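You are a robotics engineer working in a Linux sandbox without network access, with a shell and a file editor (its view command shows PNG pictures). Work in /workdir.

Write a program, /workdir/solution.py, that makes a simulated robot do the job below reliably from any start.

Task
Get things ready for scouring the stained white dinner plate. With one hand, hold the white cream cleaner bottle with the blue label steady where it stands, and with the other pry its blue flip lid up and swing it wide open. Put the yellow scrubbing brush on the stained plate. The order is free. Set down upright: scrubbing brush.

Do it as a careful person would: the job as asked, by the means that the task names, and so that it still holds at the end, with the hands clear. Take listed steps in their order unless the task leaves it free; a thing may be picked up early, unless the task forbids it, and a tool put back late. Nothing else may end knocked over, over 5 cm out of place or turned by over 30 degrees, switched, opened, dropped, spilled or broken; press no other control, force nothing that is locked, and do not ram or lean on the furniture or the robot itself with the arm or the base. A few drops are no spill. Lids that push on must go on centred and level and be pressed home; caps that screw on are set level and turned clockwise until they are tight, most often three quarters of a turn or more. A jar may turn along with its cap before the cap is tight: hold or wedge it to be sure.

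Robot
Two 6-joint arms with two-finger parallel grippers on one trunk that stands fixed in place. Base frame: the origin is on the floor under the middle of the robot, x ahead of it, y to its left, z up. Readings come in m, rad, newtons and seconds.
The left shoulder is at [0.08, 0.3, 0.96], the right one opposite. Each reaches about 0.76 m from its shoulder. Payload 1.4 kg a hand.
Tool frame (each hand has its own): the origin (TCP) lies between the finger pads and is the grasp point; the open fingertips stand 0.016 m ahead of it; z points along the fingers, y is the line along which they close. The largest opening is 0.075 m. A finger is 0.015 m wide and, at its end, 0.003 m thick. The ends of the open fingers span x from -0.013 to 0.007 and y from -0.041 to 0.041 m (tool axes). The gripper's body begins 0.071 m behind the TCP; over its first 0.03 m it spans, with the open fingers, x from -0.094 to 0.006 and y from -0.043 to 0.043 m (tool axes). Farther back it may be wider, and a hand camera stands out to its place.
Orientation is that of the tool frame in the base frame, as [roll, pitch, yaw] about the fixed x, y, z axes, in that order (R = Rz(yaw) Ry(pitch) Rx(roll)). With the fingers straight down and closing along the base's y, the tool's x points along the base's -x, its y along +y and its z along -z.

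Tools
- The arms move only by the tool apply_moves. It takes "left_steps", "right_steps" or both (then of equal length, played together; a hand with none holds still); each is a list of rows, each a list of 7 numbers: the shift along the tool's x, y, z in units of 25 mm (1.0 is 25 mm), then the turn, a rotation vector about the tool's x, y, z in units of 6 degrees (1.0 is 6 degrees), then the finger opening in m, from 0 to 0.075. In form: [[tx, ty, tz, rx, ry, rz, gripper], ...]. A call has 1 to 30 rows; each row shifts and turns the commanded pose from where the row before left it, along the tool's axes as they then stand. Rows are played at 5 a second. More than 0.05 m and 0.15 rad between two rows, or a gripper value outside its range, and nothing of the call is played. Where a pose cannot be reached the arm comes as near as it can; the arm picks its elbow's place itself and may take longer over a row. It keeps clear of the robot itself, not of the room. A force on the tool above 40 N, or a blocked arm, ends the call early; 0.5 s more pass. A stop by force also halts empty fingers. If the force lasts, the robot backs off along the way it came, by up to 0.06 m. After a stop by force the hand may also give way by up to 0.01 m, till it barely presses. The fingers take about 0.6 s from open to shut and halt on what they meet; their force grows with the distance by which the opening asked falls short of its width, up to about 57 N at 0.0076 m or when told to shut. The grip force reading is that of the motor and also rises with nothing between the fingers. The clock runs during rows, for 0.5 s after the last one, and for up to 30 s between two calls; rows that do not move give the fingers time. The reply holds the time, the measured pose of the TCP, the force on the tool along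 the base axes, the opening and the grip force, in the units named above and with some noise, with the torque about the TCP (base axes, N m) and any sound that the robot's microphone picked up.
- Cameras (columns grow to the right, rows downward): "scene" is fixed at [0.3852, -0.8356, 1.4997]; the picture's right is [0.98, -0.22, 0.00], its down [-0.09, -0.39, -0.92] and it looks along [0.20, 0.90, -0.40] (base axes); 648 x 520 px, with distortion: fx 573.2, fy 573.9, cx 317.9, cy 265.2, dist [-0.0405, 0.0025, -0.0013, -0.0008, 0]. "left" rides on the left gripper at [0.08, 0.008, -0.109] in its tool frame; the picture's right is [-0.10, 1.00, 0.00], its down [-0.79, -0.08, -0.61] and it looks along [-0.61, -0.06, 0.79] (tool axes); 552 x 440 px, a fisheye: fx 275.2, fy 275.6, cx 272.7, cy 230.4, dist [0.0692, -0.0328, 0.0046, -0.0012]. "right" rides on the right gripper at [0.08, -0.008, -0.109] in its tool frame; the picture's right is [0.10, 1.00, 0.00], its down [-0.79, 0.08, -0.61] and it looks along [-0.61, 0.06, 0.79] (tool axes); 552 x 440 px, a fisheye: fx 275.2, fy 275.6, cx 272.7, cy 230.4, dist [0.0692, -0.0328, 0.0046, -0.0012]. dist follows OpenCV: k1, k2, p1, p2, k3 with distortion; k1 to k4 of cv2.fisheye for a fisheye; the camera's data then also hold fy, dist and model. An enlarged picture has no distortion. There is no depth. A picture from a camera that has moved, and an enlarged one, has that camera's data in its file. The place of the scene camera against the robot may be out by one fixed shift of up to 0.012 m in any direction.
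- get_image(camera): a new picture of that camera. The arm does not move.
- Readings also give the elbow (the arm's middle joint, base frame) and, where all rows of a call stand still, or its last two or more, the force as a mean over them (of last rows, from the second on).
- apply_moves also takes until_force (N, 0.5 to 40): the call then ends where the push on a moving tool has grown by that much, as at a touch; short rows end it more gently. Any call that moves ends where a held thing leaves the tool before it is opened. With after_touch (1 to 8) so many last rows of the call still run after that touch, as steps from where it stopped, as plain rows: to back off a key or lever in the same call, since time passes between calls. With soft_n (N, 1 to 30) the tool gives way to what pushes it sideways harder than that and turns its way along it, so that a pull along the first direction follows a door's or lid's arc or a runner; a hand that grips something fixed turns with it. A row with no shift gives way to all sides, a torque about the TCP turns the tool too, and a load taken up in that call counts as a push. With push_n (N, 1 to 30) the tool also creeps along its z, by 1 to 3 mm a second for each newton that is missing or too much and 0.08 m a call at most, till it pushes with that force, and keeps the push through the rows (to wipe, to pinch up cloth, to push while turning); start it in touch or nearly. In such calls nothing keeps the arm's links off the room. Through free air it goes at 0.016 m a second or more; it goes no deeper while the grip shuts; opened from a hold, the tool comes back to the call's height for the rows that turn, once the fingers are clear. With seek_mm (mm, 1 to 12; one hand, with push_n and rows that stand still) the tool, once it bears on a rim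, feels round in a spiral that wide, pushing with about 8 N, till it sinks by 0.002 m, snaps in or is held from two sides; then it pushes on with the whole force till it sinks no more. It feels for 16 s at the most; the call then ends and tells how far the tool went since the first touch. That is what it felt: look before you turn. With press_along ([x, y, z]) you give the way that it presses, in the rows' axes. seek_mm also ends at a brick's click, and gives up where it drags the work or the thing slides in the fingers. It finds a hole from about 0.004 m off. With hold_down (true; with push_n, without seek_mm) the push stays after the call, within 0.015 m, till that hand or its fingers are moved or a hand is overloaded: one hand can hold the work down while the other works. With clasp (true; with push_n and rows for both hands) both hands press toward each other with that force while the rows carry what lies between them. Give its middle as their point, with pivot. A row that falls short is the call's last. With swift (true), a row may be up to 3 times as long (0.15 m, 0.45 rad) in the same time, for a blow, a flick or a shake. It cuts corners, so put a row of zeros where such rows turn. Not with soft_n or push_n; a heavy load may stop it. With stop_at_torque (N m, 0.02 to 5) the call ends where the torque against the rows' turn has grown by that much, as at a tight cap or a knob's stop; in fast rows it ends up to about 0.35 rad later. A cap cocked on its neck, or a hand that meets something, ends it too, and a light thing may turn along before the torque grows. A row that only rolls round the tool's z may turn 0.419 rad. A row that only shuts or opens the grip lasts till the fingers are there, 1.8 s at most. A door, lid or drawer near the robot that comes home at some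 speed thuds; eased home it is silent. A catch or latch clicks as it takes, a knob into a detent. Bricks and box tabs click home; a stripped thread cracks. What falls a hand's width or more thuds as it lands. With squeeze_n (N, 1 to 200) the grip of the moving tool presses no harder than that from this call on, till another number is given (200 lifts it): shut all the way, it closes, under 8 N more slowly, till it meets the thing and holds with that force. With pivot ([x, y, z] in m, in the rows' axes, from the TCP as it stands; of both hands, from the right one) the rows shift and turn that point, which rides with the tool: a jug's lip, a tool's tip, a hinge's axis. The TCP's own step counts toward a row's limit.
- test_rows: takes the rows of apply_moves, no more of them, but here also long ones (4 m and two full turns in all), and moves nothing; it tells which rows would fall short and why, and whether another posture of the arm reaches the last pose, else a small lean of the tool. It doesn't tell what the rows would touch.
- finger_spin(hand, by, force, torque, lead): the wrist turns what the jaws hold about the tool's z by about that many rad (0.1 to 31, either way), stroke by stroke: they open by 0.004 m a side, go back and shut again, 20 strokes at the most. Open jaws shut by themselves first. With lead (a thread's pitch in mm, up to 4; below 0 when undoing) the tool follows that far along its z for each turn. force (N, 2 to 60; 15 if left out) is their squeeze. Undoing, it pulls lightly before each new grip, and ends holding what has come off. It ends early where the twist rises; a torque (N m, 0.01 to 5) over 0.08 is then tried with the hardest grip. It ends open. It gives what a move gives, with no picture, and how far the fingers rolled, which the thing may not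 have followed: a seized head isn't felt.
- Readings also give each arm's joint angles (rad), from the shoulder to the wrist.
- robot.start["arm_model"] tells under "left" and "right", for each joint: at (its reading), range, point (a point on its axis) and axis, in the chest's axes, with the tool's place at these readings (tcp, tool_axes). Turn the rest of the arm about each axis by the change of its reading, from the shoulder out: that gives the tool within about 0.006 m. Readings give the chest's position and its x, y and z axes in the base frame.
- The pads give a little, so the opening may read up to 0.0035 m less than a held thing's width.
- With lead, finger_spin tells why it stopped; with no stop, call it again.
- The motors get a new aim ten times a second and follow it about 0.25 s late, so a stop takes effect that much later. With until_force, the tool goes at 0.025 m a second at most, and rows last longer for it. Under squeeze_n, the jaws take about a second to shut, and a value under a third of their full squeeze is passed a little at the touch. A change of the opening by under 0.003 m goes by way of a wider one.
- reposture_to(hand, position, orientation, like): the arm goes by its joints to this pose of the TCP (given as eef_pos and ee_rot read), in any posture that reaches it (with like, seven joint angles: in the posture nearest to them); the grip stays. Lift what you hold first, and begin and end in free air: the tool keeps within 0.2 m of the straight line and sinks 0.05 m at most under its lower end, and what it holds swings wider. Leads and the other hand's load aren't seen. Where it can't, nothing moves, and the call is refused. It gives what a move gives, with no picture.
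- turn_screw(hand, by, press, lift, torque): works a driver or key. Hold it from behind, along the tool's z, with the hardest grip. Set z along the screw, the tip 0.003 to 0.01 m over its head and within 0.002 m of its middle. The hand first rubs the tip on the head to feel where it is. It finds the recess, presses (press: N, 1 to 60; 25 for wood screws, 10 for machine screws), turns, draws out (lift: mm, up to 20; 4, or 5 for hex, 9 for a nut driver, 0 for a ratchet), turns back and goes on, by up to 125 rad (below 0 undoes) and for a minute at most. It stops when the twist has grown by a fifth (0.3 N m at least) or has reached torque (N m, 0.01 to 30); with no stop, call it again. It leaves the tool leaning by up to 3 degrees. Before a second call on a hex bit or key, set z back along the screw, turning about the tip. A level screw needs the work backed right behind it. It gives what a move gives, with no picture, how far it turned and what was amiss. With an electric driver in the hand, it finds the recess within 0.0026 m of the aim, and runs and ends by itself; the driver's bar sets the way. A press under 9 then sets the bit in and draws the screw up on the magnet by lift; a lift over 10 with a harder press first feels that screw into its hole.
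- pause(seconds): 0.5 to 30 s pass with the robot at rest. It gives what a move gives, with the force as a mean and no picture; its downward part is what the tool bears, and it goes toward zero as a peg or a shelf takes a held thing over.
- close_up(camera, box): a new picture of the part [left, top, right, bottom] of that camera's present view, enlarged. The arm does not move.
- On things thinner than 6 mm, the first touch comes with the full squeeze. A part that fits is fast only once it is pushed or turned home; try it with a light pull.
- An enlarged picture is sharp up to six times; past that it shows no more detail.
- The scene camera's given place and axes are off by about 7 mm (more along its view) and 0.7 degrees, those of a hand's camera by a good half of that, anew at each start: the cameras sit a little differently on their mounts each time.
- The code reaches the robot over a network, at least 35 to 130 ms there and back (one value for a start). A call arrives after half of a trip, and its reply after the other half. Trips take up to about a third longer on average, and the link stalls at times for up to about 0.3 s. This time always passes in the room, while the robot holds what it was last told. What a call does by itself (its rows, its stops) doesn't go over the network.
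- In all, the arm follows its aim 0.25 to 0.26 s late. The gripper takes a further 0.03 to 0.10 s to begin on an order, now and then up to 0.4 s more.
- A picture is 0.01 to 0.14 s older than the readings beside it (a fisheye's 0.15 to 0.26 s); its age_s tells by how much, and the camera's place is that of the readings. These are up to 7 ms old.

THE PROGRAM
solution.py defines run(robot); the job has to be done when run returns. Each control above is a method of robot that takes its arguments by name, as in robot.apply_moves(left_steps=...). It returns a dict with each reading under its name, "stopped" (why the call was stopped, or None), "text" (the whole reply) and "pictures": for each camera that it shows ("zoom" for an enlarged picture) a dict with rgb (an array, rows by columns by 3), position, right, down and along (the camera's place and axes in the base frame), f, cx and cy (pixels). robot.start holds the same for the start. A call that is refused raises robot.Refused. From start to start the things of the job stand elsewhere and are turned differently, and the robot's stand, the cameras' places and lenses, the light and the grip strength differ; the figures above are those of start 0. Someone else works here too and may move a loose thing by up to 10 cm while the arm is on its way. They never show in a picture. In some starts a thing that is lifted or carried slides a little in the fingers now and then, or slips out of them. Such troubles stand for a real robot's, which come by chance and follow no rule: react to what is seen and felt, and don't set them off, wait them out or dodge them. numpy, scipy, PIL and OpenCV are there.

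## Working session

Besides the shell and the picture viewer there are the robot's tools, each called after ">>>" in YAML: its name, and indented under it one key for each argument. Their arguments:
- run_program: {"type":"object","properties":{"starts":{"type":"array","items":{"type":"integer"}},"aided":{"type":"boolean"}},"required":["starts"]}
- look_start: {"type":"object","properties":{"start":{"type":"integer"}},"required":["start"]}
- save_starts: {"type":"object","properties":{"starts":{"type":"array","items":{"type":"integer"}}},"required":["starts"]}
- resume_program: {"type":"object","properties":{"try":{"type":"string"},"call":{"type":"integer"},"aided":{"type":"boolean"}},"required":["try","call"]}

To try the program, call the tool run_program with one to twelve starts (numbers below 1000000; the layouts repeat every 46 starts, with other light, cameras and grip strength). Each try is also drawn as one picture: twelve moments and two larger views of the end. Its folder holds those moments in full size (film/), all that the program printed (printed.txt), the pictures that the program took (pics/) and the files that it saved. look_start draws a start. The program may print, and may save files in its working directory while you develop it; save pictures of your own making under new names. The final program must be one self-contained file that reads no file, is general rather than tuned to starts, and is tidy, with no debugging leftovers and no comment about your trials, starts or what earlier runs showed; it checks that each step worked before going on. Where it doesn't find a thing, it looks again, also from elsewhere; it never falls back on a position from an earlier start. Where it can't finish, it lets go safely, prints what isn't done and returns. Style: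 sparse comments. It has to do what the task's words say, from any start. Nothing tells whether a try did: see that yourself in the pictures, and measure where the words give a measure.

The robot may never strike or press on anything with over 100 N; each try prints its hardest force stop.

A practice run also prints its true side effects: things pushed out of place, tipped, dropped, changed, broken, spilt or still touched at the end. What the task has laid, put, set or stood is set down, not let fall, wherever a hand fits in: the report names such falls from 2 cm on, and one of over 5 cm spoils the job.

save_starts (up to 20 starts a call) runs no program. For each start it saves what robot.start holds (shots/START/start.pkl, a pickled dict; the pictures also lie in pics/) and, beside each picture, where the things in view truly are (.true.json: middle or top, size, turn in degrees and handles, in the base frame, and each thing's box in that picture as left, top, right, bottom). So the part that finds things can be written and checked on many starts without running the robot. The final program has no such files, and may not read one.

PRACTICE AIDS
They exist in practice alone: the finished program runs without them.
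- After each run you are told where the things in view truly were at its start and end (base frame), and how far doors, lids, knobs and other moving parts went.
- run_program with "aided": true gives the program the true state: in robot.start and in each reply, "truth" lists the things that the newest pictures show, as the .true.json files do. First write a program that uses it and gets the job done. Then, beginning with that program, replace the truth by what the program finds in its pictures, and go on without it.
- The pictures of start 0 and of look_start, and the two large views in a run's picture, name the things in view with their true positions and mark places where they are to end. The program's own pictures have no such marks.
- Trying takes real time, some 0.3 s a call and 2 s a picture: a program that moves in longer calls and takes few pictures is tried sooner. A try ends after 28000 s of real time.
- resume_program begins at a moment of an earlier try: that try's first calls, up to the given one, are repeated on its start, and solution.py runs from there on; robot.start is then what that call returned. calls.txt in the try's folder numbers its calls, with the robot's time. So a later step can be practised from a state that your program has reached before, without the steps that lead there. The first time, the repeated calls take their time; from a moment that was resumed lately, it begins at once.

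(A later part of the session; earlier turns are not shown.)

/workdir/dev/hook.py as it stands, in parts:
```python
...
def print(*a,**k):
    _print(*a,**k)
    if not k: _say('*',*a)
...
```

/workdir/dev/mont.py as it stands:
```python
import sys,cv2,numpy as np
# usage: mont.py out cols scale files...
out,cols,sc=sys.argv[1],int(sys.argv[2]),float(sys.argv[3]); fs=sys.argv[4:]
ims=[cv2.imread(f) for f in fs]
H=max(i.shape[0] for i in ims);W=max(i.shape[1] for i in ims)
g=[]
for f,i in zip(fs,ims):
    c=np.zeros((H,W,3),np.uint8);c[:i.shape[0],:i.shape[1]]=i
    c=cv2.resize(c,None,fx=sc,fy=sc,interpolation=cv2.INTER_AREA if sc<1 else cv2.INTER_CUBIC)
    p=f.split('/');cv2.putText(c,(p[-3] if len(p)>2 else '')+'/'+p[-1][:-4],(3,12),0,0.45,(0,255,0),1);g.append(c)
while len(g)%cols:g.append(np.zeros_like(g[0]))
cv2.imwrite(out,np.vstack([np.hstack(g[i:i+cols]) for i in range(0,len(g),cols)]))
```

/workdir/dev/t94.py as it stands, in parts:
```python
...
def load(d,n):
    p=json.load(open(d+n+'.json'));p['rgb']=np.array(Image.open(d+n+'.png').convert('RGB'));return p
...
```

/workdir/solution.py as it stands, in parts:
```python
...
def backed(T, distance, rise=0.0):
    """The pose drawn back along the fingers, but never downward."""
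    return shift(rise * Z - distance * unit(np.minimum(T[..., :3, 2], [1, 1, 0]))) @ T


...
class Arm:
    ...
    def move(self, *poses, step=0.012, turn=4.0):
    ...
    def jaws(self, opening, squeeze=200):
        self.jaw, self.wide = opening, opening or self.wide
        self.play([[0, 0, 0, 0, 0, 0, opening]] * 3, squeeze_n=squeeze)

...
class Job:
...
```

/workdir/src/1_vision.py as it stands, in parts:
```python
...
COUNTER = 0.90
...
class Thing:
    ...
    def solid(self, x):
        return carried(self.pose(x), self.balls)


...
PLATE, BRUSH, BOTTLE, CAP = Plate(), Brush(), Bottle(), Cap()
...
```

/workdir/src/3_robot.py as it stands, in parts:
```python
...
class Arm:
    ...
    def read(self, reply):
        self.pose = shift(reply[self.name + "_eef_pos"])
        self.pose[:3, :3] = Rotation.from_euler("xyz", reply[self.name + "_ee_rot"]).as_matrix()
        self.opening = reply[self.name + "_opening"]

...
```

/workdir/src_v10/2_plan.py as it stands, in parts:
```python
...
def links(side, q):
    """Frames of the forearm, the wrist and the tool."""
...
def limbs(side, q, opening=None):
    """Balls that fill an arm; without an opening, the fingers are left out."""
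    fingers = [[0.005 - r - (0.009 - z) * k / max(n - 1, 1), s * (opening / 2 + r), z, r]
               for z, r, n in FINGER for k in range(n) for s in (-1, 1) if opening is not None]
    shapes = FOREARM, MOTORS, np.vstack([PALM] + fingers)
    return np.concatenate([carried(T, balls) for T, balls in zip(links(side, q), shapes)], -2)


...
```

```bash
cd /workdir; cat dev/hook.py; echo ------; cat dev/far_hook.py
```

```text
import pickle as _pk, time as _tm
_S=dict(truth={},n=0,calls=0,log=open('dbg.txt','w'))
def _say(*a): print(*a,file=_S['log'],flush=True)
def _tx(thing):
    T=_S['truth']
    if thing.name in('bottle','lid'):
        t=T.get('cream cleaner');l=T.get('cream cleaner flip lid',{})
        return None if t is None else np.array([*t['centre'][:2],t['centre'][2]+0.1025,t['tilt'],0,t['yaw'],l.get('now',0)])
    t=T.get('scrubbing brush' if thing.name=='brush' else 'dinner plate')
    return None if t is None else np.array([*t['centre'][:2],t['foot_top_z'][0],t['tilt'],0,t['yaw']])
def _f(x): return '-' if x is None else '[%.0f %.0f %.0f|%.1f %.1f %.1f'%(*x[:3]*1000,*x[3:6])+('|%.0f]'%x[6] if len(x)>6 else ']')
_locate=locate
def locate(view,thing,guesses,radius,spread):
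    q,x=_locate(view,thing,guesses,radius,spread)
    if thing is not CAP: _log(view,thing,guesses,radius,spread,q,x)
    return q,x
_ll=locate_lid
def locate_lid(view,x0,angles):
    q,x=_ll(view,x0,angles);_log(view,CAP,[x0],list(angles),None,q,x);return q,x
def _log(view,thing,guesses,radius,spread,q,x):
    _S['n']+=1
    im=view.rgb.astype(np.uint8).copy();im[...,1]=np.where(view.clear<.5,np.minimum(im[...,1],215)+40,im[...,1]);S=Silhouette(view,thing,x);i,j,sh,n=S.outline(thing.grain);P=thing.placed(x,S.vertices)
    for u in view.project(P[i]*(1-sh)+P[j]*sh): cv2.circle(im,(int(u[0]*16),int(u[1]*16)),20,(255,0,0),-1,cv2.LINE_AA,4)
    cv2.imwrite('fit%02d.jpg'%_S['n'],im[...,::-1])
    v=copy.copy(view);v.rgb=v.rgb.round().astype(np.uint8);v.clear=v.clear.astype(np.uint8)
    _pk.dump((v.__dict__,type(thing).__name__,guesses,radius,spread,q,x,_tx(thing)),open('fit%02d.pkl'%_S['n'],'wb'))
    _say('fit%02d c%d'%(_S['n'],_S['calls']),type(thing).__name__,'q%.2f'%q,_f(x),'true',_f(_tx(thing)),'S' if norm(view.pos-_S['scene'])<0.05 else 'H',radius if thing is not CAP else '')
class _Spy:
    def __init__(s,r): s._r=r;s.start=r.start;_S['scene']=np.array(r.start.get('pictures',{}).get('scene',{}).get('position',[0.385,-0.836,1.5]));s.Refused=r.Refused
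    def __getattr__(s,k):
        def f(**a):
            r=getattr(s._r,k)(**a);_S['calls']+=1
            for n in('left','right'): _S[n]=r.get(n+'_contact_force',_S.get(n))
            for t in r.get('truth',[]): _S['truth'][t['name']]=t
            if r.get('stopped') or any('reach' in n for n in r) or 'sound' in r['text'].lower(): _say('c%d'%_S['calls'],k,r['stopped'],[l[:150] for l in r['text'].split('\n') if 'reach' in l or 'sound' in l.lower()])
            return r
        return f
def _wrap(cls,name,fn):
    old=getattr(cls,name)
    def new(s,*a,**k):
        c=_S['calls'];out=old(s,*a,**k);fn(s,c,a,out);return out
    setattr(cls,name,new)
def _err(s,T): o,r=difference(T,s.pose);return f'{(o*1000).round(1)} {r.round(1)}'
_wrap(Arm,"settle",lambda s,c,a,o:_say('  settle',s.name,(_S['calls']-c)//2,_err(s,a[0]),'stretch',((s.bias@s.aim-s.pose)[:3,3]*1000).round(),'F',_S.get(s.name),'TOUCH' if s.touching else ''))
_wrap(Arm,'jaws',lambda s,c,a,o:_say('  c%d jaws'%_S['calls'],s.name,a,s.opening,_err(s,s.aim)) if a[0]==0 or _VERBOSE else 0)
_wrap(Arm,'lower',lambda s,c,a,o:_say('  lower',_S['calls']-c,_err(s,s.aim),s.opening))
_wrap(Arm,'prepare',lambda s,c,a,o:_say('  mount',s.name,(s.camera.error*1000).round(1)))
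def _carry(s,*poses):
    z=[]
    for p in poses: _oc(s,p);z.append(round((s.pose-p)[2,3]*1000))
    _say('  carry',z)
_oc=Arm.carry;Arm.carry=_carry
_Q=[]
def _ql(s,c,a,o): _Q.append((len(a),posture(s.side,s.aim)[0],posture(s.side,s.pose)[0],s.jaw));_pk.dump(_Q,open('q.pkl','wb'))
_wrap(Arm,'move',_ql)
def _ht(G): return 'h%.0f t%.0f r%.0f'%(azimuth(G[:3,2]),np.degrees(np.arcsin(-G[2,2])),np.degrees(np.arcsin(G[2,1]*.99999)))
_pb,_pr,_ph=plan_placing,plan_righting,plan_hold
def _pl(n,p): _say('plan %s %.1f'%(n,p[0]),*((p[1],_ht(p[2]),'w%.0f'%(p[3]*1000),_f(p[4])) if p[1] else ()));return p
def plan_placing(*a): return _pl('brush',_pb(*a))
def plan_righting(*a): return _pl('right',_pr(*a))
def plan_hold(*a):
    p=_ph(*a);_say('plan hold %.1f'%p[0],*((p[1],_ht(p[2]),'z%.0f'%(p[2][2,3]*1000)) if p[1] else ()));return p
_print=print
def print(*a,**k):
    _print(*a,**k)
    if not k: _say('*',*a)
_run=run
def run(robot):
    _run(_Spy(robot))
_pc=plan_centring
def plan_centring(*a): return _pl('centre',_pc(*a))
_wrap(Arm,'slide',lambda s,c,a,o:_say('  slide',_err(s,a[0])))
------
def _gb(s,c,a,o):
    arm,grip=a;T=frame(o)@grip;_say('  hold',arm.name,'spare %.1f'%(1000*posture(arm.side,T)[1]),'seen-known',((o-s.known[BOTTLE])[:3]*1000).round(),'open',arm.opening,_err(arm,T))
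_wrap(Job,'grasp_bottle',_gb)
_op=Arm.press
def _press(s,n):
    p=s.pose;f=_S.get(s.name);_op(s,n);_say('  press',s.name,n,_err(s,p),'F',f,_S.get(s.name),'stretch',((s.bias@s.aim-s.pose)[:3,3]*1000).round())
Arm.press=_press
_ps=plan_stroke
def plan_stroke(*a):
    p=_ps(*a)
    if len(a)>4: _say('  stroke %.0f: %.1f h%.0f t%.0f turn %.0f'%(a[1][6],*p))
    return p
```

```bash
cd /workdir; grep -n -v "^fit" runs/086_start1183/dbg.txt | head -70; grep "^fit" runs/086_start1183/dbg.txt | awk '$2~/c1[0-9][0-9]/' | head -40
```

```text
1:  mount left [-3.8 -4.2  4.9]
2:  mount right [ 1.5 -1.5 -2.3]
6:plan brush 5.3 -1 h-169 t23 r24 w60 [722 -88 911|0.0 0.0 187.8|0]
10:  settle right 2 [-1.   1.3 -0.7] [-0.1  0.   0.3] stretch [0. 1. 1.] F [-0.5, -2.5, -2.0] 
12:  settle right 1 [1.3 0.2 0.8] [-0.1  0.  -0. ] stretch [-0.  0.  2.] F [0.0, -1.5, -1.2] 
14:  settle right 1 [-1.5  0.1 -0.8] [-0.1  0.2 -0.2] stretch [0. 1. 1.] F [-0.9, -1.2, -0.8] 
15:  c41 jaws right (0, 200) 0.0255 [-0.4  1.2  0.3] [-0.2 -0.   0.4]
16:c47 apply_moves stopped in row 3 (right hand): the held thing left the tool; the commanded pose is now the measured one []
17:* the right hand was stopped: stopped in row 3 (right hand): the held thing left the tool; the commanded pose is now the measured one
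90:plan right 7.0 1 h54 t-0 r90 w40 [525 -69 900|0.0 0.0 619.9|0]
94:  settle left 2 [ 1.6  0.5 -0. ] [-0.3  0.1  0. ] stretch [ 0. -0.  6.] F [1.3, -1.4, -1.3] 
96:  settle left 2 [ 0.6  0.6 -0. ] [-0.2  0.1  0.1] stretch [ 0. -1. -0.] F [0.3, -0.9, 0.6] 
98:  settle left 1 [-0.1 -0.3 -0.8] [0.1 0.  0.1] stretch [ 1. -1. -1.] F [2.2, -1.7, -0.4] 
99:  c86 jaws left (0, 200) 0.0173 [ 0.4 -0.4  0.1] [ 0.1  0.1 -0. ]
100:  carry [-4, -5, -16, -2, -3, -3, -3, -2, -2]
101:  settle left 3 [0.5 1.6 1.1] [-0.4  0.  -0. ] stretch [-1.  1. 21.] F [1.6, -0.5, -2.0] 
103:  settle left 2 [-0.9  1.5 -0.4] [-0.1 -0.4  0.1] stretch [-0.  1. 21.] F [0.4, -0.6, -4.0] 
104:  lower 9 [1.1 3.7 4. ] [-0.9  0.1  0.5] 0.017
156:plan right 7.1 1 h-135 t-0 r90 w40 [550 80 900|0.0 0.0 442.1|0]
160:  settle left 2 [ 0.2  0.1 -0.9] [-0.3  0.2 -0.3] stretch [ 1. -1. -0.] F [-4.2, 0.1, 0.1] 
162:  settle left 1 [ 0.5 -0.5  1.1] [ 0.3 -0.1 -0. ] stretch [ 1. -0.  0.] F [-3.5, 1.1, -1.1] 
164:  settle left 1 [ 0.1  0.  -0. ] [-0.   0.2  0.1] stretch [ 1. -0.  0.] F [-1.2, -0.1, -0.1] 
165:  c150 jaws left (0, 200) 0.017 [-0.2 -0.6  0.2] [ 0.2 -0.   0. ]
166:  carry [-4, 0, -14, -2, -2, -3, -4, 6, 4]
167:  settle left 3 [ 0.3  0.1 -0.1] [-0.1  0.1  0.2] stretch [ 1. -1. 16.] F [-1.1, 0.2, -2.2] 
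169:  settle left 1 [-0.2  1.   0. ] [-0.  -0.1  0. ] stretch [ 2. -1. 15.] F [1.1, 0.8, -1.1] 
170:  lower 8 [3.2 4.7 2.5] [-1.1  0.1  1. ] 0.017
189:c207 apply_moves None ['left hand out of reach, approached as far as the arm can: row 7 (row 7: joint 4 at its end (1 is at the shoulder); short by 0.001 m and 0.105 rad)']
201:c227 apply_moves None ['right hand out of reach, approached as far as the arm can: row 6 (row 6: joint 4 at its end (1 is at the shoulder); short by 0.002 m and 0.087 rad)']
205:* the bottle is not to be seen
222:c258 apply_moves None ['left hand out of reach, approached as far as the arm can: row 6 (row 6: joint 4 at its end (1 is at the shoulder); short by 0.001 m and 0.087 rad)']
234:c278 apply_moves None ['right hand out of reach, approached as far as the arm can: row 6 (row 6: joint 4 at its end (1 is at the shoulder); short by 0.002 m and 0.07 rad)']
238:* the bottle is not to be seen
239:* Not done: without the bottle in sight, the job is unfinished or unchecked.
fit86 c102 Brush q0.76 [533 -78 969|-5.6 -1.4 610.7|0] true [536 -53 960|5.0 0.0 69.0] S 0.05
fit87 c121 Plate q0.96 [751 -79 900|0.3 -0.5 1.0] true [752 -87 900|0.0 0.0 87.0] S 0.04
fit88 c123 Bottle q0.81 [522 303 1103|0.8 -0.2 336.2|0] true [526 284 1106|0.0 0.0 -25.0|-0] S 0.04
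fit89 c125 Brush q0.36 [556 39 893|0.4 -2.5 156.7|-0] true [564 65 879|106.0 0.0 144.0] S 0.04
fit90 c125 Brush q0.28 [562 -2 916|-0.1 0.8 323.6|105] true [564 65 879|106.0 0.0 144.0] S 0.04
fit91 c125 Brush q0.29 [560 44 903|-0.2 1.8 205.8|-106] true [564 65 879|106.0 0.0 144.0] S 0.04
fit92 c125 Brush q0.64 [547 62 893|-20.5 15.0 146.1|80] true [564 65 879|106.0 0.0 144.0] S 0.04
fit93 c125 Brush q0.54 [555 78 884|-2.8 7.0 153.4|-80] true [564 65 879|106.0 0.0 144.0] S 0.04
fit94 c125 Brush q0.38 [549 -0 897|-4.1 4.5 155.3|25] true [564 65 879|106.0 0.0 144.0] S 0.04
fit95 c125 Brush q0.56 [566 95 881|14.1 -5.3 145.3|-25] true [564 65 879|106.0 0.0 144.0] S 0.04
fit96 c126 Brush q0.39 [563 82 878|3.4 -3.1 140.7|-0] true [564 65 879|106.0 0.0 144.0] S 0.04
fit97 c126 Brush q0.64 [563 79 895|-1.0 -0.5 144.2|106] true [564 65 879|106.0 0.0 144.0] S 0.04
fit98 c126 Brush q0.49 [576 50 906|2.1 5.7 314.4|-106] true [564 65 879|106.0 0.0 144.0] S 0.04
fit99 c126 Brush q0.45 [582 39 902|-1.2 -0.4 310.2|80] true [564 65 879|106.0 0.0 144.0] S 0.04
fit100 c126 Brush q0.52 [555 75 886|-4.1 7.3 153.2|-80] true [564 65 879|106.0 0.0 144.0] S 0.04
fit101 c126 Brush q0.47 [583 58 886|4.9 -7.2 312.7|25] true [564 65 879|106.0 0.0 144.0] S 0.04
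fit102 c126 Brush q0.54 [573 72 888|6.7 -8.3 139.0|-25] true [564 65 879|106.0 0.0 144.0] S 0.04
fit103 c127 Brush q0.40 [569 71 882|1.9 -6.0 136.0|-0] true [564 65 879|106.0 0.0 144.0] S 0.04
fit104 c127 Brush q0.67 [563 80 895|-0.8 -0.4 144.3|106] true [564 65 879|106.0 0.0 144.0] S 0.04
fit105 c127 Brush q0.48 [577 102 881|-2.7 3.8 307.5|-106] true [564 65 879|106.0 0.0 144.0] S 0.04
fit106 c127 Brush q0.67 [547 61 893|-20.8 15.0 145.8|80] true [564 65 879|106.0 0.0 144.0] S 0.04
fit107 c127 Brush q0.53 [555 75 885|-4.1 7.5 153.2|-80] true [564 65 879|106.0 0.0 144.0] S 0.04
fit108 c127 Brush q0.50 [585 71 880|4.7 -9.1 308.1|25] true [564 65 879|106.0 0.0 144.0] S 0.04
fit109 c127 Brush q0.54 [576 59 893|5.8 -9.6 137.0|-25] true [564 65 879|106.0 0.0 144.0] S 0.04
fit110 c128 Brush q0.13 [511 247 896|0.1 0.1 270.5|-0] true [564 65 879|106.0 0.0 144.0] S 0.04
fit111 c128 Brush q0.20 [516 256 896|0.7 -0.6 92.6|105] true [564 65 879|106.0 0.0 144.0] S 0.04
fit112 c128 Brush q0.19 [533 240 888|0.7 -2.0 127.7|-106] true [564 65 879|106.0 0.0 144.0] S 0.04
fit113 c128 Brush q0.15 [518 186 896|0.8 -4.4 99.8|80] true [564 65 879|106.0 0.0 144.0] S 0.04
fit114 c128 Brush q0.12 [552 229 898|-1.2 -0.1 70.3|-80] true [564 65 879|106.0 0.0 144.0] S 0.04
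fit115 c128 Brush q0.22 [511 250 887|1.6 3.1 92.0|25] true [564 65 879|106.0 0.0 144.0] S 0.04
fit116 c128 Brush q0.15 [531 238 897|1.9 1.6 94.9|-25] true [564 65 879|106.0 0.0 144.0] S 0.04
fit117 c130 Brush q0.06 [513 5 890|-0.4 0.6 246.8|-0] true [564 65 879|106.0 0.0 144.0] H 0.04
fit118 c130 Brush q0.06 [539 -17 882|-0.5 -1.0 257.0|106] true [564 65 879|106.0 0.0 144.0] H 0.04
fit119 c130 Brush q0.07 [530 -10 876|-0.6 0.1 212.0|-105] true [564 65 879|106.0 0.0 144.0] H 0.04
fit120 c130 Brush q0.08 [499 14 914|-3.8 2.4 247.0|80] true [564 65 879|106.0 0.0 144.0] H 0.04
fit121 c130 Brush q0.07 [509 6 896|0.5 0.1 243.9|-80] true [564 65 879|106.0 0.0 144.0] H 0.04
fit122 c130 Brush q0.05 [483 20 891|-1.7 0.9 215.2|25] true [564 65 879|106.0 0.0 144.0] H 0.04
fit123 c130 Brush q0.08 [507 8 885|-2.2 -1.2 252.3|-25] true [564 65 879|106.0 0.0 144.0] H 0.04
fit124 c131 Brush q0.56 [576 89 904|13.9 -5.2 146.9|-0] true [564 65 879|106.0 0.0 144.0] H 0.04
fit125 c131 Brush q0.80 [576 66 911|1.1 -2.6 143.0|105] true [564 65 879|106.0 0.0 144.0] H 0.04
```

```bash
cd /workdir; cat > dev/t1183.py <<'E'
import pickle,numpy as np
ns={};exec(''.join(open('src/%s'%f).read() for f in ('1_vision.py','2_plan.py','3_robot.py')),ns);globals().update(ns)
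Q=pickle.load(open('runs/086_start1183/q.pkl','rb'))
b=np.array([.526,.284,COUNTER+.205,0,0,0,0.])
import re
for l in open('runs/086_start1183/dbg.txt'):
    if 'Bottle' in l: print(l);break
print(len(Q))
for i,(n,aim,pose,jaw) in enumerate(Q):
    T=links(1,pose)[2]
    body=limbs(1,pose,0.04)
    g=(cdist(body[:,:3],BOTTLE.solid(b)[:,:3])-BOTTLE.solid(b)[:,3]).min(1)-body[:,3]
    if 50<i<135: print(i,n,pose.round(),(T[:3,3]*1000).round(),T[:3,2].round(2),jaw,'gap %.0f ball %d'%(g.min()*1000,g.argmin()))
E
python dev/t1183.py
```

```text
fit02 c22 Bottle q0.81 [522 302 1104|0.9 -0.1 336.0|0] true [526 284 1106|0.0 0.0 -25.0|-0] S 0.04

126
51 9 [-36.  28. 116. -58. -20.  88.] [ 521.  -54. 1048.] [ 0.56 -0.83  0.07] 0 gap 156 ball 19
52 1 [-36.  28. 116. -58. -20.  88.] [ 521.  -54. 1049.] [ 0.56 -0.83  0.07] 0 gap 156 ball 19
53 9 [-36.  28. 115. -58. -20.  88.] [ 522.  -54. 1057.] [ 0.56 -0.83  0.09] 0 gap 156 ball 19
54 1 [-35.  26. 118. -59. -20.  88.] [ 515.  -46. 1052.] [ 0.56 -0.83  0.07] 0 gap 148 ball 19
55 9 [-35.  25. 119. -59. -20.  88.] [ 514.  -45. 1055.] [ 0.56 -0.83  0.08] 0 gap 147 ball 19
56 1 [-36.  26. 119. -60. -20.  88.] [ 513.  -45. 1055.] [ 0.56 -0.83  0.09] 0 gap 147 ball 19
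57 9 [-35.  25. 119. -60. -21.  88.] [ 513.  -45. 1058.] [ 0.55 -0.83  0.09] 0 gap 147 ball 19
58 1 [-35.  26. 119. -61. -21.  88.] [ 512.  -45. 1060.] [ 0.55 -0.83  0.1 ] 0 gap 147 ball 19
59 1 [-35.  27. 119. -63. -21.  88.] [ 514.  -47. 1049.] [ 0.55 -0.83  0.1 ] 0 gap 149 ball 19
60 1 [-35.  29. 119. -65. -21.  88.] [ 515.  -47. 1040.] [ 0.55 -0.83  0.1 ] 0 gap 150 ball 19
61 1 [-35.  30. 120. -66. -21.  88.] [ 515.  -46. 1030.] [ 0.55 -0.83  0.1 ] 0 gap 149 ball 19
62 1 [-35.  32. 120. -69. -21.  88.] [ 515.  -47. 1020.] [ 0.55 -0.83  0.1 ] 0 gap 150 ball 19
63 1 [-35.  34. 120. -71. -21.  88.] [ 515.  -47. 1008.] [ 0.55 -0.83  0.1 ] 0 gap 150 ball 19
64 1 [-35.  36. 120. -72. -21.  88.] [516. -47. 999.] [ 0.55 -0.83  0.1 ] 0 gap 150 ball 19
65 1 [-35.  38. 120. -75. -21.  88.] [515. -47. 995.] [ 0.55 -0.83  0.12] 0 gap 150 ball 19
66 1 [-35.  37. 120. -74. -21.  88.] [516. -48. 996.] [ 0.55 -0.83  0.11] 0 gap 151 ball 19
67 2 [-30.  22. 142. -80. -26.  87.] [ 465.   28. 1008.] [ 0.56 -0.83  0.09] 0.04 gap 80 ball 19
68 22 [ 18. -28.  92.  80. -30.  33.] [ 265.  302. 1147.] [ 0.64 -0.31 -0.7 ] 0.04 gap 218 ball 21
69 15 [ -3.  -3.  72.  60. -36.  20.] [ 412.  193. 1194.] [ 0.58 -0.63 -0.52] 0.04 gap 118 ball 21
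70 9 [ -8.  31.  62.  51. -30.  13.] [ 545.  154. 1028.] [ 0.43 -0.57 -0.7 ] 0.04 gap 18 ball 15
71 1 [-11.  32.  69.  37. -30.   9.] [ 565.  125. 1002.] [ 0.48 -0.59 -0.65] 0.04 gap 21 ball 5
72 9 [-11.  33.  68.  37. -30.   9.] [566. 125. 996.] [ 0.47 -0.59 -0.65] 0.04 gap 19 ball 5
73 1 [-11.  35.  67.  40. -29.  10.] [564. 126. 981.] [ 0.43 -0.58 -0.69] 0.04 gap 17 ball 5
74 9 [-11.  36.  66.  41. -28.  10.] [564. 126. 978.] [ 0.43 -0.57 -0.7 ] 0.04 gap 18 ball 5
75 1 [-13.  40.  65.  37. -28.   8.] [575. 108. 953.] [ 0.42 -0.58 -0.7 ] 0.04 gap 32 ball 5
76 9 [-13.  40.  66.  36. -28.   8.] [578. 105. 952.] [ 0.43 -0.58 -0.69] 0.04 gap 34 ball 5
77 1 [-15.  45.  62.  34. -27.   7.] [590.  89. 930.] [ 0.43 -0.58 -0.69] 0.04 gap 38 ball 4
78 9 [-15.  46.  61.  34. -26.   6.] [592.  87. 929.] [ 0.43 -0.58 -0.69] 0.04 gap 40 ball 4
79 1 [-15.  47.  47.  48. -26.   7.] [590.  87. 983.] [ 0.42 -0.57 -0.7 ] 0 gap 58 ball 5
80 1 [-15.  47.  45.  49. -27.   7.] [590.  88. 987.] [ 0.42 -0.57 -0.7 ] 0 gap 59 ball 5
81 1 [-17.  36.  67.  32. -23.  17.] [584.  88. 981.] [ 0.51 -0.55 -0.65] 0 gap 57 ball 19
82 1 [-18.  27.  81.  19. -20.  28.] [576.  87. 999.] [ 0.6  -0.57 -0.57] 0 gap 46 ball 19
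83 1 [-20.  21.  95.   3. -20.  40.] [ 570.   85. 1007.] [ 0.66 -0.6  -0.46] 0 gap 37 ball 19
84 1 [-20.  17. 107. -11. -21.  52.] [ 564.   84. 1013.] [ 0.69 -0.64 -0.35] 0 gap 29 ball 19
85 1 [-20.  15. 115. -25. -25.  65.] [ 557.   81. 1020.] [ 0.68 -0.7  -0.24] 0 gap 28 ball 19
86 1 [-19.  15. 121. -37. -31.  78.] [ 550.   78. 1037.] [ 0.63 -0.77 -0.13] 0 gap 25 ball 19
87 1 [-17.  18. 124. -49. -39.  90.] [ 544.   77. 1043.] [ 0.56 -0.83 -0.04] 0 gap 25 ball 19
88 1 [-17.  19. 126. -51. -39.  90.] [ 543.   77. 1030.] [ 0.56 -0.83 -0.05] 0 gap 26 ball 19
89 9 [-17.  20. 126. -52. -40.  91.] [ 543.   78. 1027.] [ 0.55 -0.83 -0.04] 0 gap 25 ball 19
90 1 [-17.  20. 126. -53. -39.  91.] [ 544.   77. 1032.] [ 0.56 -0.83 -0.03] 0 gap 26 ball 19
91 9 [-17.  20. 126. -54. -39.  91.] [ 543.   76. 1035.] [ 0.55 -0.83 -0.02] 0 gap 27 ball 19
92 1 [-17.  20. 126. -54. -39.  91.] [ 544.   77. 1036.] [ 0.55 -0.83 -0.02] 0 gap 26 ball 19
93 9 [-17.  20. 126. -55. -39.  91.] [ 544.   77. 1039.] [ 0.55 -0.83 -0.01] 0 gap 25 ball 19
94 1 [-19.  20. 126. -55. -38.  91.] [ 540.   66. 1039.] [ 0.55 -0.83 -0.01] 0 gap 36 ball 19
95 9 [-19.  20. 125. -54. -38.  91.] [ 541.   66. 1040.] [ 0.55 -0.83 -0.01] 0 gap 37 ball 19
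96 1 [-19.  21. 125. -56. -38.  91.] [ 542.   65. 1036.] [ 0.55 -0.83 -0.  ] 0 gap 38 ball 19
97 1 [-19.  23. 126. -58. -38.  91.] [ 543.   65. 1027.] [ 0.55 -0.83 -0.  ] 0 gap 38 ball 19
98 1 [-19.  24. 127. -61. -38.  91.] [ 543.   65. 1017.] [ 0.55 -0.83 -0.  ] 0 gap 37 ball 19
99 1 [-19.  26. 127. -63. -38.  91.] [ 544.   65. 1007.] [ 0.55 -0.83 -0.  ] 0 gap 38 ball 19
100 1 [-19.  28. 127. -65. -38.  91.] [544.  65. 996.] [ 0.55 -0.83 -0.  ] 0 gap 37 ball 19
101 1 [-19.  30. 127. -67. -38.  91.] [545.  65. 989.] [ 0.55 -0.83  0.  ] 0 gap 38 ball 19
102 1 [-19.  31. 127. -70. -38.  91.] [545.  65. 988.] [ 0.55 -0.83  0.02] 0 gap 38 ball 19
103 1 [-19.  30. 127. -68. -38.  91.] [545.  65. 990.] [ 0.55 -0.83  0.01] 0 gap 37 ball 19
104 2 [ -8.  16. 143. -71. -48.  91.] [ 496.  140. 1018.] [ 0.55 -0.83  0.03] 0.04 gap -35 ball 19
105 22 [ 15. -28.  92.  79. -27.  32.] [ 268.  299. 1148.] [ 0.64 -0.3  -0.71] 0.04 gap 215 ball 21
106 3 [ 49. -53. 125.   2.  12.   1.] [ 208.  519. 1274.] [0.47 0.84 0.27] 0.04 gap 348 ball 19
107 4 [  1. -24.  86.  83.  -2.   1.] [ 265.  301. 1148.] [ 0.58 -0.01 -0.82] 0.04 gap 226 ball 20
108 4 [ 15. -22.  86.  88. -29.  45.] [ 267.  301. 1147.] [ 0.53 -0.36 -0.77] 0.04 gap 213 ball 21
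109 2 [ 15. -22.  86.  88. -29.  45.] [ 267.  301. 1147.] [ 0.53 -0.36 -0.77] 0.04 gap 213 ball 21
110 22 [ 14. -25.  88.  82. -25.  31.] [ 271.  300. 1149.] [ 0.6  -0.29 -0.74] 0.04 gap 213 ball 21
111 3 [-44. -51. 122.   3. -16.  -5.] [ 217.   82. 1282.] [ 0.48 -0.84  0.26] 0.06 gap 335 ball 19
112 4 [  0. -20.  82.  86.  -0.   0.] [ 268.  300. 1151.] [ 0.53 -0.   -0.85] 0.06 gap 222 ball 30
113 4 [-14. -21.  84.  88.  27. -39.] [ 268.  301. 1150.] [ 0.53  0.33 -0.78] 0.06 gap 211 ball 20
114 2 [-14. -21.  84.  88.  27. -39.] [ 269.  301. 1150.] [ 0.53  0.33 -0.78] 0.06 gap 211 ball 20
115 22 [-13. -25.  89.  81.  25. -31.] [ 272.  301. 1149.] [ 0.61  0.29 -0.74] 0.06 gap 209 ball 20
116 3 [ 45. -51. 123.   3.  14.   4.] [ 220.  519. 1280.] [0.49 0.83 0.25] 0.04 gap 345 ball 19
117 4 [  0. -20.  82.  86.  -1.   1.] [ 270.  299. 1149.] [ 0.53 -0.01 -0.85] 0.04 gap 220 ball 30
118 4 [ 14. -21.  84.  87. -27.  40.] [ 270.  299. 1148.] [ 0.53 -0.34 -0.78] 0.04 gap 211 ball 21
119 2 [ 14. -21.  84.  87. -27.  40.] [ 270.  299. 1148.] [ 0.53 -0.34 -0.78] 0.04 gap 211 ball 21
120 22 [ 14. -25.  88.  82. -25.  31.] [ 271.  300. 1150.] [ 0.6  -0.29 -0.74] 0.04 gap 214 ball 21
121 3 [-43. -51. 123.   2. -16.  -4.] [ 220.   81. 1279.] [ 0.49 -0.84  0.26] 0.06 gap 332 ball 19
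122 4 [  0. -20.  82.  85.  -0.  -0.] [ 271.  301. 1149.] [ 0.53  0.   -0.85] 0.06 gap 219 ball 30
123 4 [-13. -20.  84.  88.  27. -41.] [ 271.  301. 1147.] [ 0.52  0.34 -0.78] 0.06 gap 207 ball 20
124 2 [-13. -20.  84.  88.  27. -40.] [ 271.  301. 1147.] [ 0.52  0.34 -0.78] 0.06 gap 207 ball 20
125 22 [-14. -25.  88.  82.  25. -32.] [ 270.  300. 1150.] [ 0.6   0.29 -0.74] 0.06 gap 212 ball 20
```

```bash
cd /workdir; sed -n 98,122p runs/086_start1183/calls.txt; grep -n "class Brush" -A48 src/1_vision.py; grep "^fit" runs/086_start1183/dbg.txt | awk '$2~/c(7[0-9]|8[0-9])$/' | tail -32
```

```text
98 137.2 s apply_moves
99 139.7 s apply_moves
100 140.5 s apply_moves
101 142.9 s apply_moves
102 143.1 s close_up
103 144.2 s apply_moves
104 146.6 s apply_moves
105 147.4 s apply_moves
106 149.9 s apply_moves
107 151.1 s apply_moves
108 152.1 s apply_moves
109 153.4 s apply_moves
110 154.4 s apply_moves
111 155.4 s apply_moves
112 156.4 s apply_moves
113 157.5 s apply_moves
114 158.5 s apply_moves
115 159.6 s apply_moves
116 161.0 s apply_moves
117 163.4 s apply_moves
118 170.3 s apply_moves
119 171.4 s apply_moves
120 171.5 s get_image
121 171.8 s close_up
122 172.0 s get_image
303:class Brush(Thing):
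304-    """The origin lies under its middle and x runs toward its point. A seventh parameter is its roll."""
305-    name, colour, middle, grain = "brush", staticmethod(yellow), 0.04 * Z, 0.003
306-    yaws, farthest, least, sure = range(0, 360, 15), 0.9, 0.5, 0.75
307-    fallen, propped, leaning = 105.5, 80, 25  # its roll: handle on the counter, on the plate's rim, in the air
308-    bar, block = np.array([-0.0096, 0, 0.0743]), np.array([-0.005, 0.012, 0.018])
309-    balls = np.array([[x, 0, z, r] for x in np.linspace(-0.055, 0.05, 5) for z, r in ((0.025, 0.032), (0.066, 0.019))])
310-
311-    def __init__(self):
312-        plan = np.array([[-81.6, 17], [-76.6, 23.2], [37.6, 31.6], [53.6, 28.6], [78.6, 8.3], [81.6, 4]])
313-        plan = np.vstack([plan, plan * [1, -1]])
314-        inner = plan - 2.4 * unit(plan * [0.2, 1])
315-        layers = ((inner, 23.3), (plan, 25.7), (plan, 33.3), (inner, 35.7))
316-        block = np.vstack([np.column_stack([edge, np.full(len(edge), z)]) for edge, z in layers])
317-        path = np.array([[-65.7, 35.7], [-66.7, 59.9], [-61.5, 70], [-51.7, 74.3],
318-                         [32.5, 74.3], [42.3, 70], [49.9, 59.9], [54.3, 35.7]])
319-        way = unit(np.diff(path, axis=0))
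320-        way = unit(np.vstack([way[:1], way[1:] + way[:-1], way[-1:]]))
321-        c, s = ring(1, 0, 12).T[:2]
322-        cuts = [np.column_stack([p[0] - 9.7 * d[1] * c, 14.4 * s, p[1] + 9.7 * d[0] * c]) for p, d in zip(path, way)]
323-        self.parts = [part / 1000 for part in [block] + [np.vstack(pair) for pair in zip(cuts, cuts[1:])]]
324-
325-    def stances(self, x):
326-        rolls = (self.fallen, 0.05), (self.propped, 0.08), (self.leaning, 0.12)
327-        return [(np.r_[x[:6], 0], 0)] + [(np.r_[x[:6], way * roll], doubt) for roll, doubt in rolls for way in (1, -1)]
328-
329-    def upright(self, x):
330-        return abs(x[6]) < 30
331-
332-    def pose(self, x):
333-        side = x[6] / self.fallen
334-        return frame(x) @ shift([0, 0.04 * side, 0.037 * abs(side)]) @ spin(Y, -4.6 * abs(side)) @ spin(X, x[6])
335-
336-
337-class Cap(Thing):
338-    """The origin is the middle of the seam and the lid's tab faces -y. A seventh parameter is the lid's angle."""
339-    name, colour, middle, grain = "lid", staticmethod(blue), 0.01 * Z, 0.001
340-    hinge = np.array([0, 0.020, 0.002])
341-    lid = np.vstack([ring(0.01955, 0), ring(0.01955, 0.0085), ring(0.019, 0.0099), ring(0.0176, 0.0105)])
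342-    tab = np.array(list(product((-0.006, 0.006), (-0.018, -0.0235), (0.003, 0.005))))
343-    parts = [lid, tab, np.vstack([ring(0.01955, 0), ring(0.01955, -0.0137)])]
344-    neck = np.vstack([ring(0.0168, -0.0137), ring(0.0175, -0.03)])
345-    shoulder = np.vstack([ring(0.017, -0.018), ring([0.0325, 0.0225], -0.042), ring([0.039, 0.0245], -0.056)])
346-
347-    def swing(self, degrees):
348-        return shift(self.hinge) @ spin(X, -degrees) @ shift(-self.hinge)
349-
350-    def visible(self, eye):
351-        return self.parts[:3], [self.neck, self.shoulder] if eye[2] < -0.0137 else []
fit81 c70 Brush q0.47 [605 -43 903|-4.7 -9.4 328.9|-106] true [590 -70 874|106.0 0.0 167.0] S 0.11
fit82 c72 Brush q0.48 [605 -46 905|-4.7 -9.7 327.8|-106] true [590 -70 874|106.0 0.0 167.0] S 0.11
fit83 c73 Brush q0.69 [613 -80 931|-4.8 -14.2 345.1|-106] true [590 -70 874|106.0 0.0 167.0] H 0.05
fit84 c78 Brush q0.68 [616 -78 932|-3.2 -15.6 346.0|-105] true [590 -70 874|106.0 0.0 167.0] H 0.015
fit85 c83 Brush q0.65 [615 -77 931|-2.3 -15.4 346.1|-105] true [590 -70 874|106.0 0.0 167.0] H 0.015
```

```bash
cd /workdir; cat src/[0-9]*.py > solution.py; cat >> solution.py <<'E'

def run(robot):
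    job = Job(robot); arm = job.arms[1]
    def shot(n):
        r = robot.close_up(camera="scene", box=[250,190,450,350])
        cv2.imwrite("s%d.png" % n, r["pictures"]["zoom"]["rgb"][..., ::-1])
        t = [t for t in r.get("truth", []) if t["name"] == "scrubbing brush"]
        print(n, (arm.pose[:3,3]*1000).round(), t and (t[0]["centre"], t[0]["tilt"], t[0]["yaw"]))
        r = robot.get_image(camera="left")
        cv2.imwrite("h%d.png" % n, r["pictures"]["left"]["rgb"][..., ::-1])
    shot(0)
    arm.jaws(0.04); shot(1)
    a = arm.aim
    for n, d in enumerate((0.015, 0.03, 0.045)):
        arm.move(backed(a, d)); shot(2 + n)
    arm.move(backed(a, 0.09, 0.02)); shot(5)
E
python dev/mont.py dev/m.png 2 0.7 runs/086_start1183/fit83.jpg runs/086_start1183/fit85.jpg runs/086_start1183/fit86.jpg runs/086_start1183/fit104.jpg
```

```text
(no output)
```

View /workdir/dev/m.png

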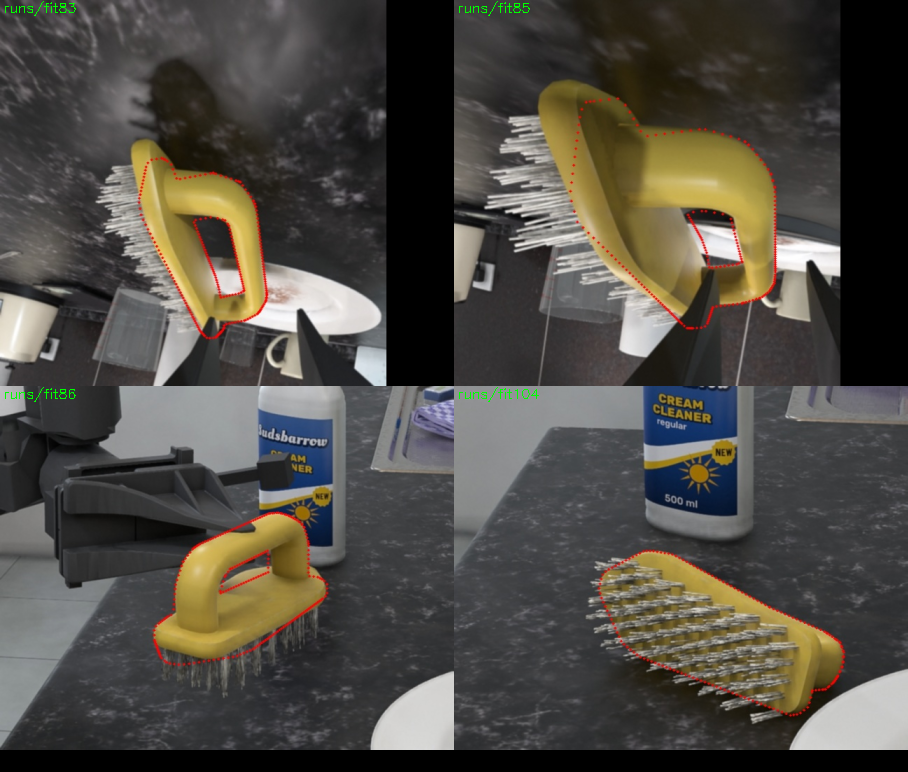

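>>> resume_program:
  try: "086_start1183"
  call: 115
  aided: true

```text
start 1183: the program ran to its end; ended at 168 s after 17 calls; force stops 0; side effects: scrubbing brush is still touched; picture: runs/087_start1183/film.png
truly, at the start (base frame, m): cream cleaner middle [0.526, 0.284, 1.003], turned -25.0 degrees; cream cleaner flip lid middle [0.526, 0.284, 1.11], turned to -0.0 degrees (shut 0.0, open 150.0); scrubbing brush middle [0.506, -0.146, 0.942], turned 130.0 degrees; dinner plate middle [0.752, -0.087, 0.912], turned 87.0 degrees; dishwasher power button middle [0.395, 0.28, 0.771], slid to -0.0 (shut 0.0, open 0.002); dishwasher program dial middle [0.386, 0.22, 0.777], turned to 0.0 degrees (shut 0.0, open 240.0); dishwasher start button middle [0.395, -0.06, 0.771], slid to -0.0 (shut 0.0, open 0.002); middle cupboard drawer middle [0.606, -0.386, 0.771], slid to 0.0 (shut 0.0, open 0.473); teaspoon middle [0.65, -0.55, 0.907], turned -90.0 degrees
truly, at the end (base frame, m): cream cleaner middle [0.526, 0.284, 1.003], turned -25.0 degrees; cream cleaner flip lid middle [0.526, 0.284, 1.11], turned to -0.0 degrees (shut 0.0, open 150.0); scrubbing brush middle [0.487, 0.02, 0.955], turned 54.0 degrees; dinner plate middle [0.752, -0.087, 0.912], turned 87.0 degrees; dishwasher start button middle [0.395, -0.06, 0.771], slid to -0.0 (shut 0.0, open 0.002); dishwasher program dial middle [0.386, 0.22, 0.777], turned to 0.0 degrees (shut 0.0, open 240.0)
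truly, parts that move: cream cleaner flip lid turns from 0 (shut) to 150 (open) degrees: -0 at the start, -0 to -0 on the way, -0 at the end; dishwasher power button slides from 0 (shut) to 2 (open) mm: -0 at the start, -0 to -0 on the way, -0 at the end; dishwasher program dial turns from 0 (shut) to 240 (open) degrees: 0 at the start, 0 to 0 on the way, 0 at the end; dishwasher start button slides from 0 (shut) to 2 (open) mm: -0 at the start, -0 to -0 on the way, -0 at the end; middle cupboard drawer slides from 0 (shut) to 473 (open) mm: 0 at the start, 0 to 0 on the way, 0 at the end
0 [515. -48. 995.] ([0.531, -0.046, 0.948], 4, 69.0)
1 [516. -47. 997.] ([0.532, -0.045, 0.942], 0, 70.0)
2 [508. -35. 999.] ([0.527, -0.037, 0.942], 0, 66.0)
3 [499. -23. 999.] ([0.521, -0.028, 0.942], 0, 64.0)
4 [492. -12. 998.] ([0.514, -0.017, 0.942], 0, 63.0)
5 [ 466.   27. 1012.] ([0.489, 0.019, 0.955], 5, 54.0)
```

```bash
cd /workdir; d=runs/087_start1183; python dev/mont.py dev/m.png 3 0.6 $d/s0.png $d/s1.png $d/s3.png $d/s5.png $d/h1.png $d/h4.png
```

```text
(no output)
```

View /workdir/dev/m.png

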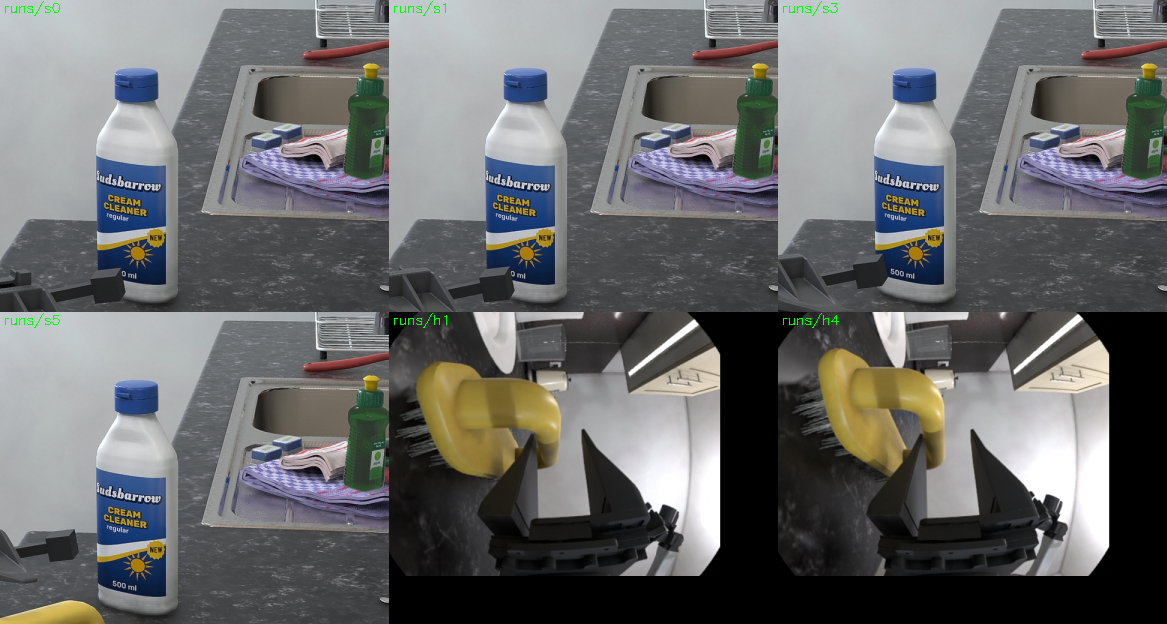

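```bash
cd /workdir; cat src/[0-9]*.py > solution.py; cat >> solution.py <<'E'

def run(robot):
    job = Job(robot); arm = job.arms[1]
    def shot(n):
        r = robot.get_image(camera="left")
        t = [t for t in r.get("truth", []) if t["name"] == "scrubbing brush"]
        print(n, (arm.pose[:3,3]*1000).round(), t and (t[0]["centre"], t[0]["tilt"], t[0]["yaw"]))
        cv2.imwrite("h%d.png" % n, r["pictures"]["left"]["rgb"][..., ::-1])
    shot(0)
    arm.jaws(0.052); shot(1)
    a = arm.aim
    arm.move(backed(a, 0.02)); shot(2)
    arm.move(backed(a, 0.045)); shot(3)
    arm.move(backed(a, 0.06, 0.007)); shot(5)
E
```

```text
(no output)
```

>>> resume_program:
  try: "086_start1183"
  call: 115
  aided: true

```text
start 1183: the program ran to its end; ended at 165 s after 9 calls; force stops 0; side effects: none; picture: runs/088_start1183/film.png
truly, at the start (base frame, m): cream cleaner middle [0.526, 0.284, 1.003], turned -25.0 degrees; cream cleaner flip lid middle [0.526, 0.284, 1.11], turned to -0.0 degrees (shut 0.0, open 150.0); scrubbing brush middle [0.506, -0.146, 0.942], turned 130.0 degrees; dinner plate middle [0.752, -0.087, 0.912], turned 87.0 degrees; dishwasher power button middle [0.395, 0.28, 0.771], slid to -0.0 (shut 0.0, open 0.002); dishwasher program dial middle [0.386, 0.22, 0.777], turned to 0.0 degrees (shut 0.0, open 240.0); dishwasher start button middle [0.395, -0.06, 0.771], slid to -0.0 (shut 0.0, open 0.002); middle cupboard drawer middle [0.606, -0.386, 0.771], slid to 0.0 (shut 0.0, open 0.473); teaspoon middle [0.65, -0.55, 0.907], turned -90.0 degrees
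truly, at the end (base frame, m): cream cleaner middle [0.526, 0.284, 1.003], turned -25.0 degrees; cream cleaner flip lid middle [0.526, 0.284, 1.11], turned to -0.0 degrees (shut 0.0, open 150.0); scrubbing brush middle [0.531, -0.044, 0.942], turned 69.0 degrees; dinner plate middle [0.752, -0.087, 0.912], turned 87.0 degrees; dishwasher start button middle [0.395, -0.06, 0.771], slid to -0.0 (shut 0.0, open 0.002); dishwasher program dial middle [0.386, 0.22, 0.777], turned to 0.0 degrees (shut 0.0, open 240.0)
truly, parts that move: cream cleaner flip lid turns from 0 (shut) to 150 (open) degrees: -0 at the start, -0 to -0 on the way, -0 at the end; dishwasher power button slides from 0 (shut) to 2 (open) mm: -0 at the start, -0 to -0 on the way, -0 at the end; dishwasher program dial turns from 0 (shut) to 240 (open) degrees: 0 at the start, 0 to 0 on the way, 0 at the end; dishwasher start button slides from 0 (shut) to 2 (open) mm: -0 at the start, -0 to -0 on the way, -0 at the end; middle cupboard drawer slides from 0 (shut) to 473 (open) mm: 0 at the start, 0 to 0 on the way, 0 at the end
0 [515. -48. 995.] ([0.531, -0.046, 0.948], 4, 69.0)
1 [516. -47. 997.] ([0.532, -0.045, 0.942], 0, 70.0)
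2 [ 505.  -31. 1002.] ([0.531, -0.044, 0.942], 0, 69.0)
3 [ 491.  -11. 1004.] ([0.531, -0.044, 0.942], 0, 69.0)
5 [ 483.    2. 1011.] ([0.531, -0.044, 0.942], 0, 69.0)
```

>>> resume_program:
  try: "086_start1183"
  call: 176
  aided: true

```text
start 1183: the program ran to its end; ended at 251 s after 9 calls; force stops 0; side effects: cream cleaner is still touched; picture: runs/089_start1183/film.png
truly, at the start (base frame, m): cream cleaner middle [0.526, 0.284, 1.003], turned -25.0 degrees; cream cleaner flip lid middle [0.526, 0.284, 1.11], turned to -0.0 degrees (shut 0.0, open 150.0); scrubbing brush middle [0.506, -0.146, 0.942], turned 130.0 degrees; dinner plate middle [0.752, -0.087, 0.912], turned 87.0 degrees; dishwasher power button middle [0.395, 0.28, 0.771], slid to -0.0 (shut 0.0, open 0.002); dishwasher program dial middle [0.386, 0.22, 0.777], turned to 0.0 degrees (shut 0.0, open 240.0); dishwasher start button middle [0.395, -0.06, 0.771], slid to -0.0 (shut 0.0, open 0.002); middle cupboard drawer middle [0.606, -0.386, 0.771], slid to 0.0 (shut 0.0, open 0.473); teaspoon middle [0.65, -0.55, 0.907], turned -90.0 degrees
truly, at the end (base frame, m): cream cleaner middle [0.532, 0.298, 1.004], turned -25.0 degrees; cream cleaner flip lid middle [0.538, 0.312, 1.111], turned to -0.0 degrees (shut 0.0, open 150.0); scrubbing brush middle [0.559, 0.072, 0.942], turned 79.0 degrees; dinner plate middle [0.752, -0.087, 0.912], turned 87.0 degrees; dishwasher program dial middle [0.386, 0.22, 0.777], turned to 0.0 degrees (shut 0.0, open 240.0); dishwasher start button middle [0.395, -0.06, 0.771], slid to -0.0 (shut 0.0, open 0.002); fork middle [0.85, 0.303, 0.911], turned -10.0 degrees
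truly, parts that move: cream cleaner flip lid turns from 0 (shut) to 150 (open) degrees: -0 at the start, -0 to -0 on the way, -0 at the end; dishwasher power button slides from 0 (shut) to 2 (open) mm: -0 at the start, -0 to -0 on the way, -0 at the end; dishwasher program dial turns from 0 (shut) to 240 (open) degrees: 0 at the start, 0 to 0 on the way, 0 at the end; dishwasher start button slides from 0 (shut) to 2 (open) mm: -0 at the start, -0 to -0 on the way, -0 at the end; middle cupboard drawer slides from 0 (shut) to 473 (open) mm: 0 at the start, 0 to 0 on the way, 0 at the end
0 [545.  65. 990.] ([0.559, 0.072, 0.944], 2, 79.0)
1 [545.  65. 993.] ([0.559, 0.072, 0.942], 0, 79.0)
2 [535.  81. 994.] ([0.559, 0.072, 0.942], 0, 79.0)
3 [519.  97. 994.] ([0.559, 0.072, 0.942], 0, 79.0)
5 [ 511.  112. 1004.] ([0.559, 0.072, 0.942], 0, 79.0)
```

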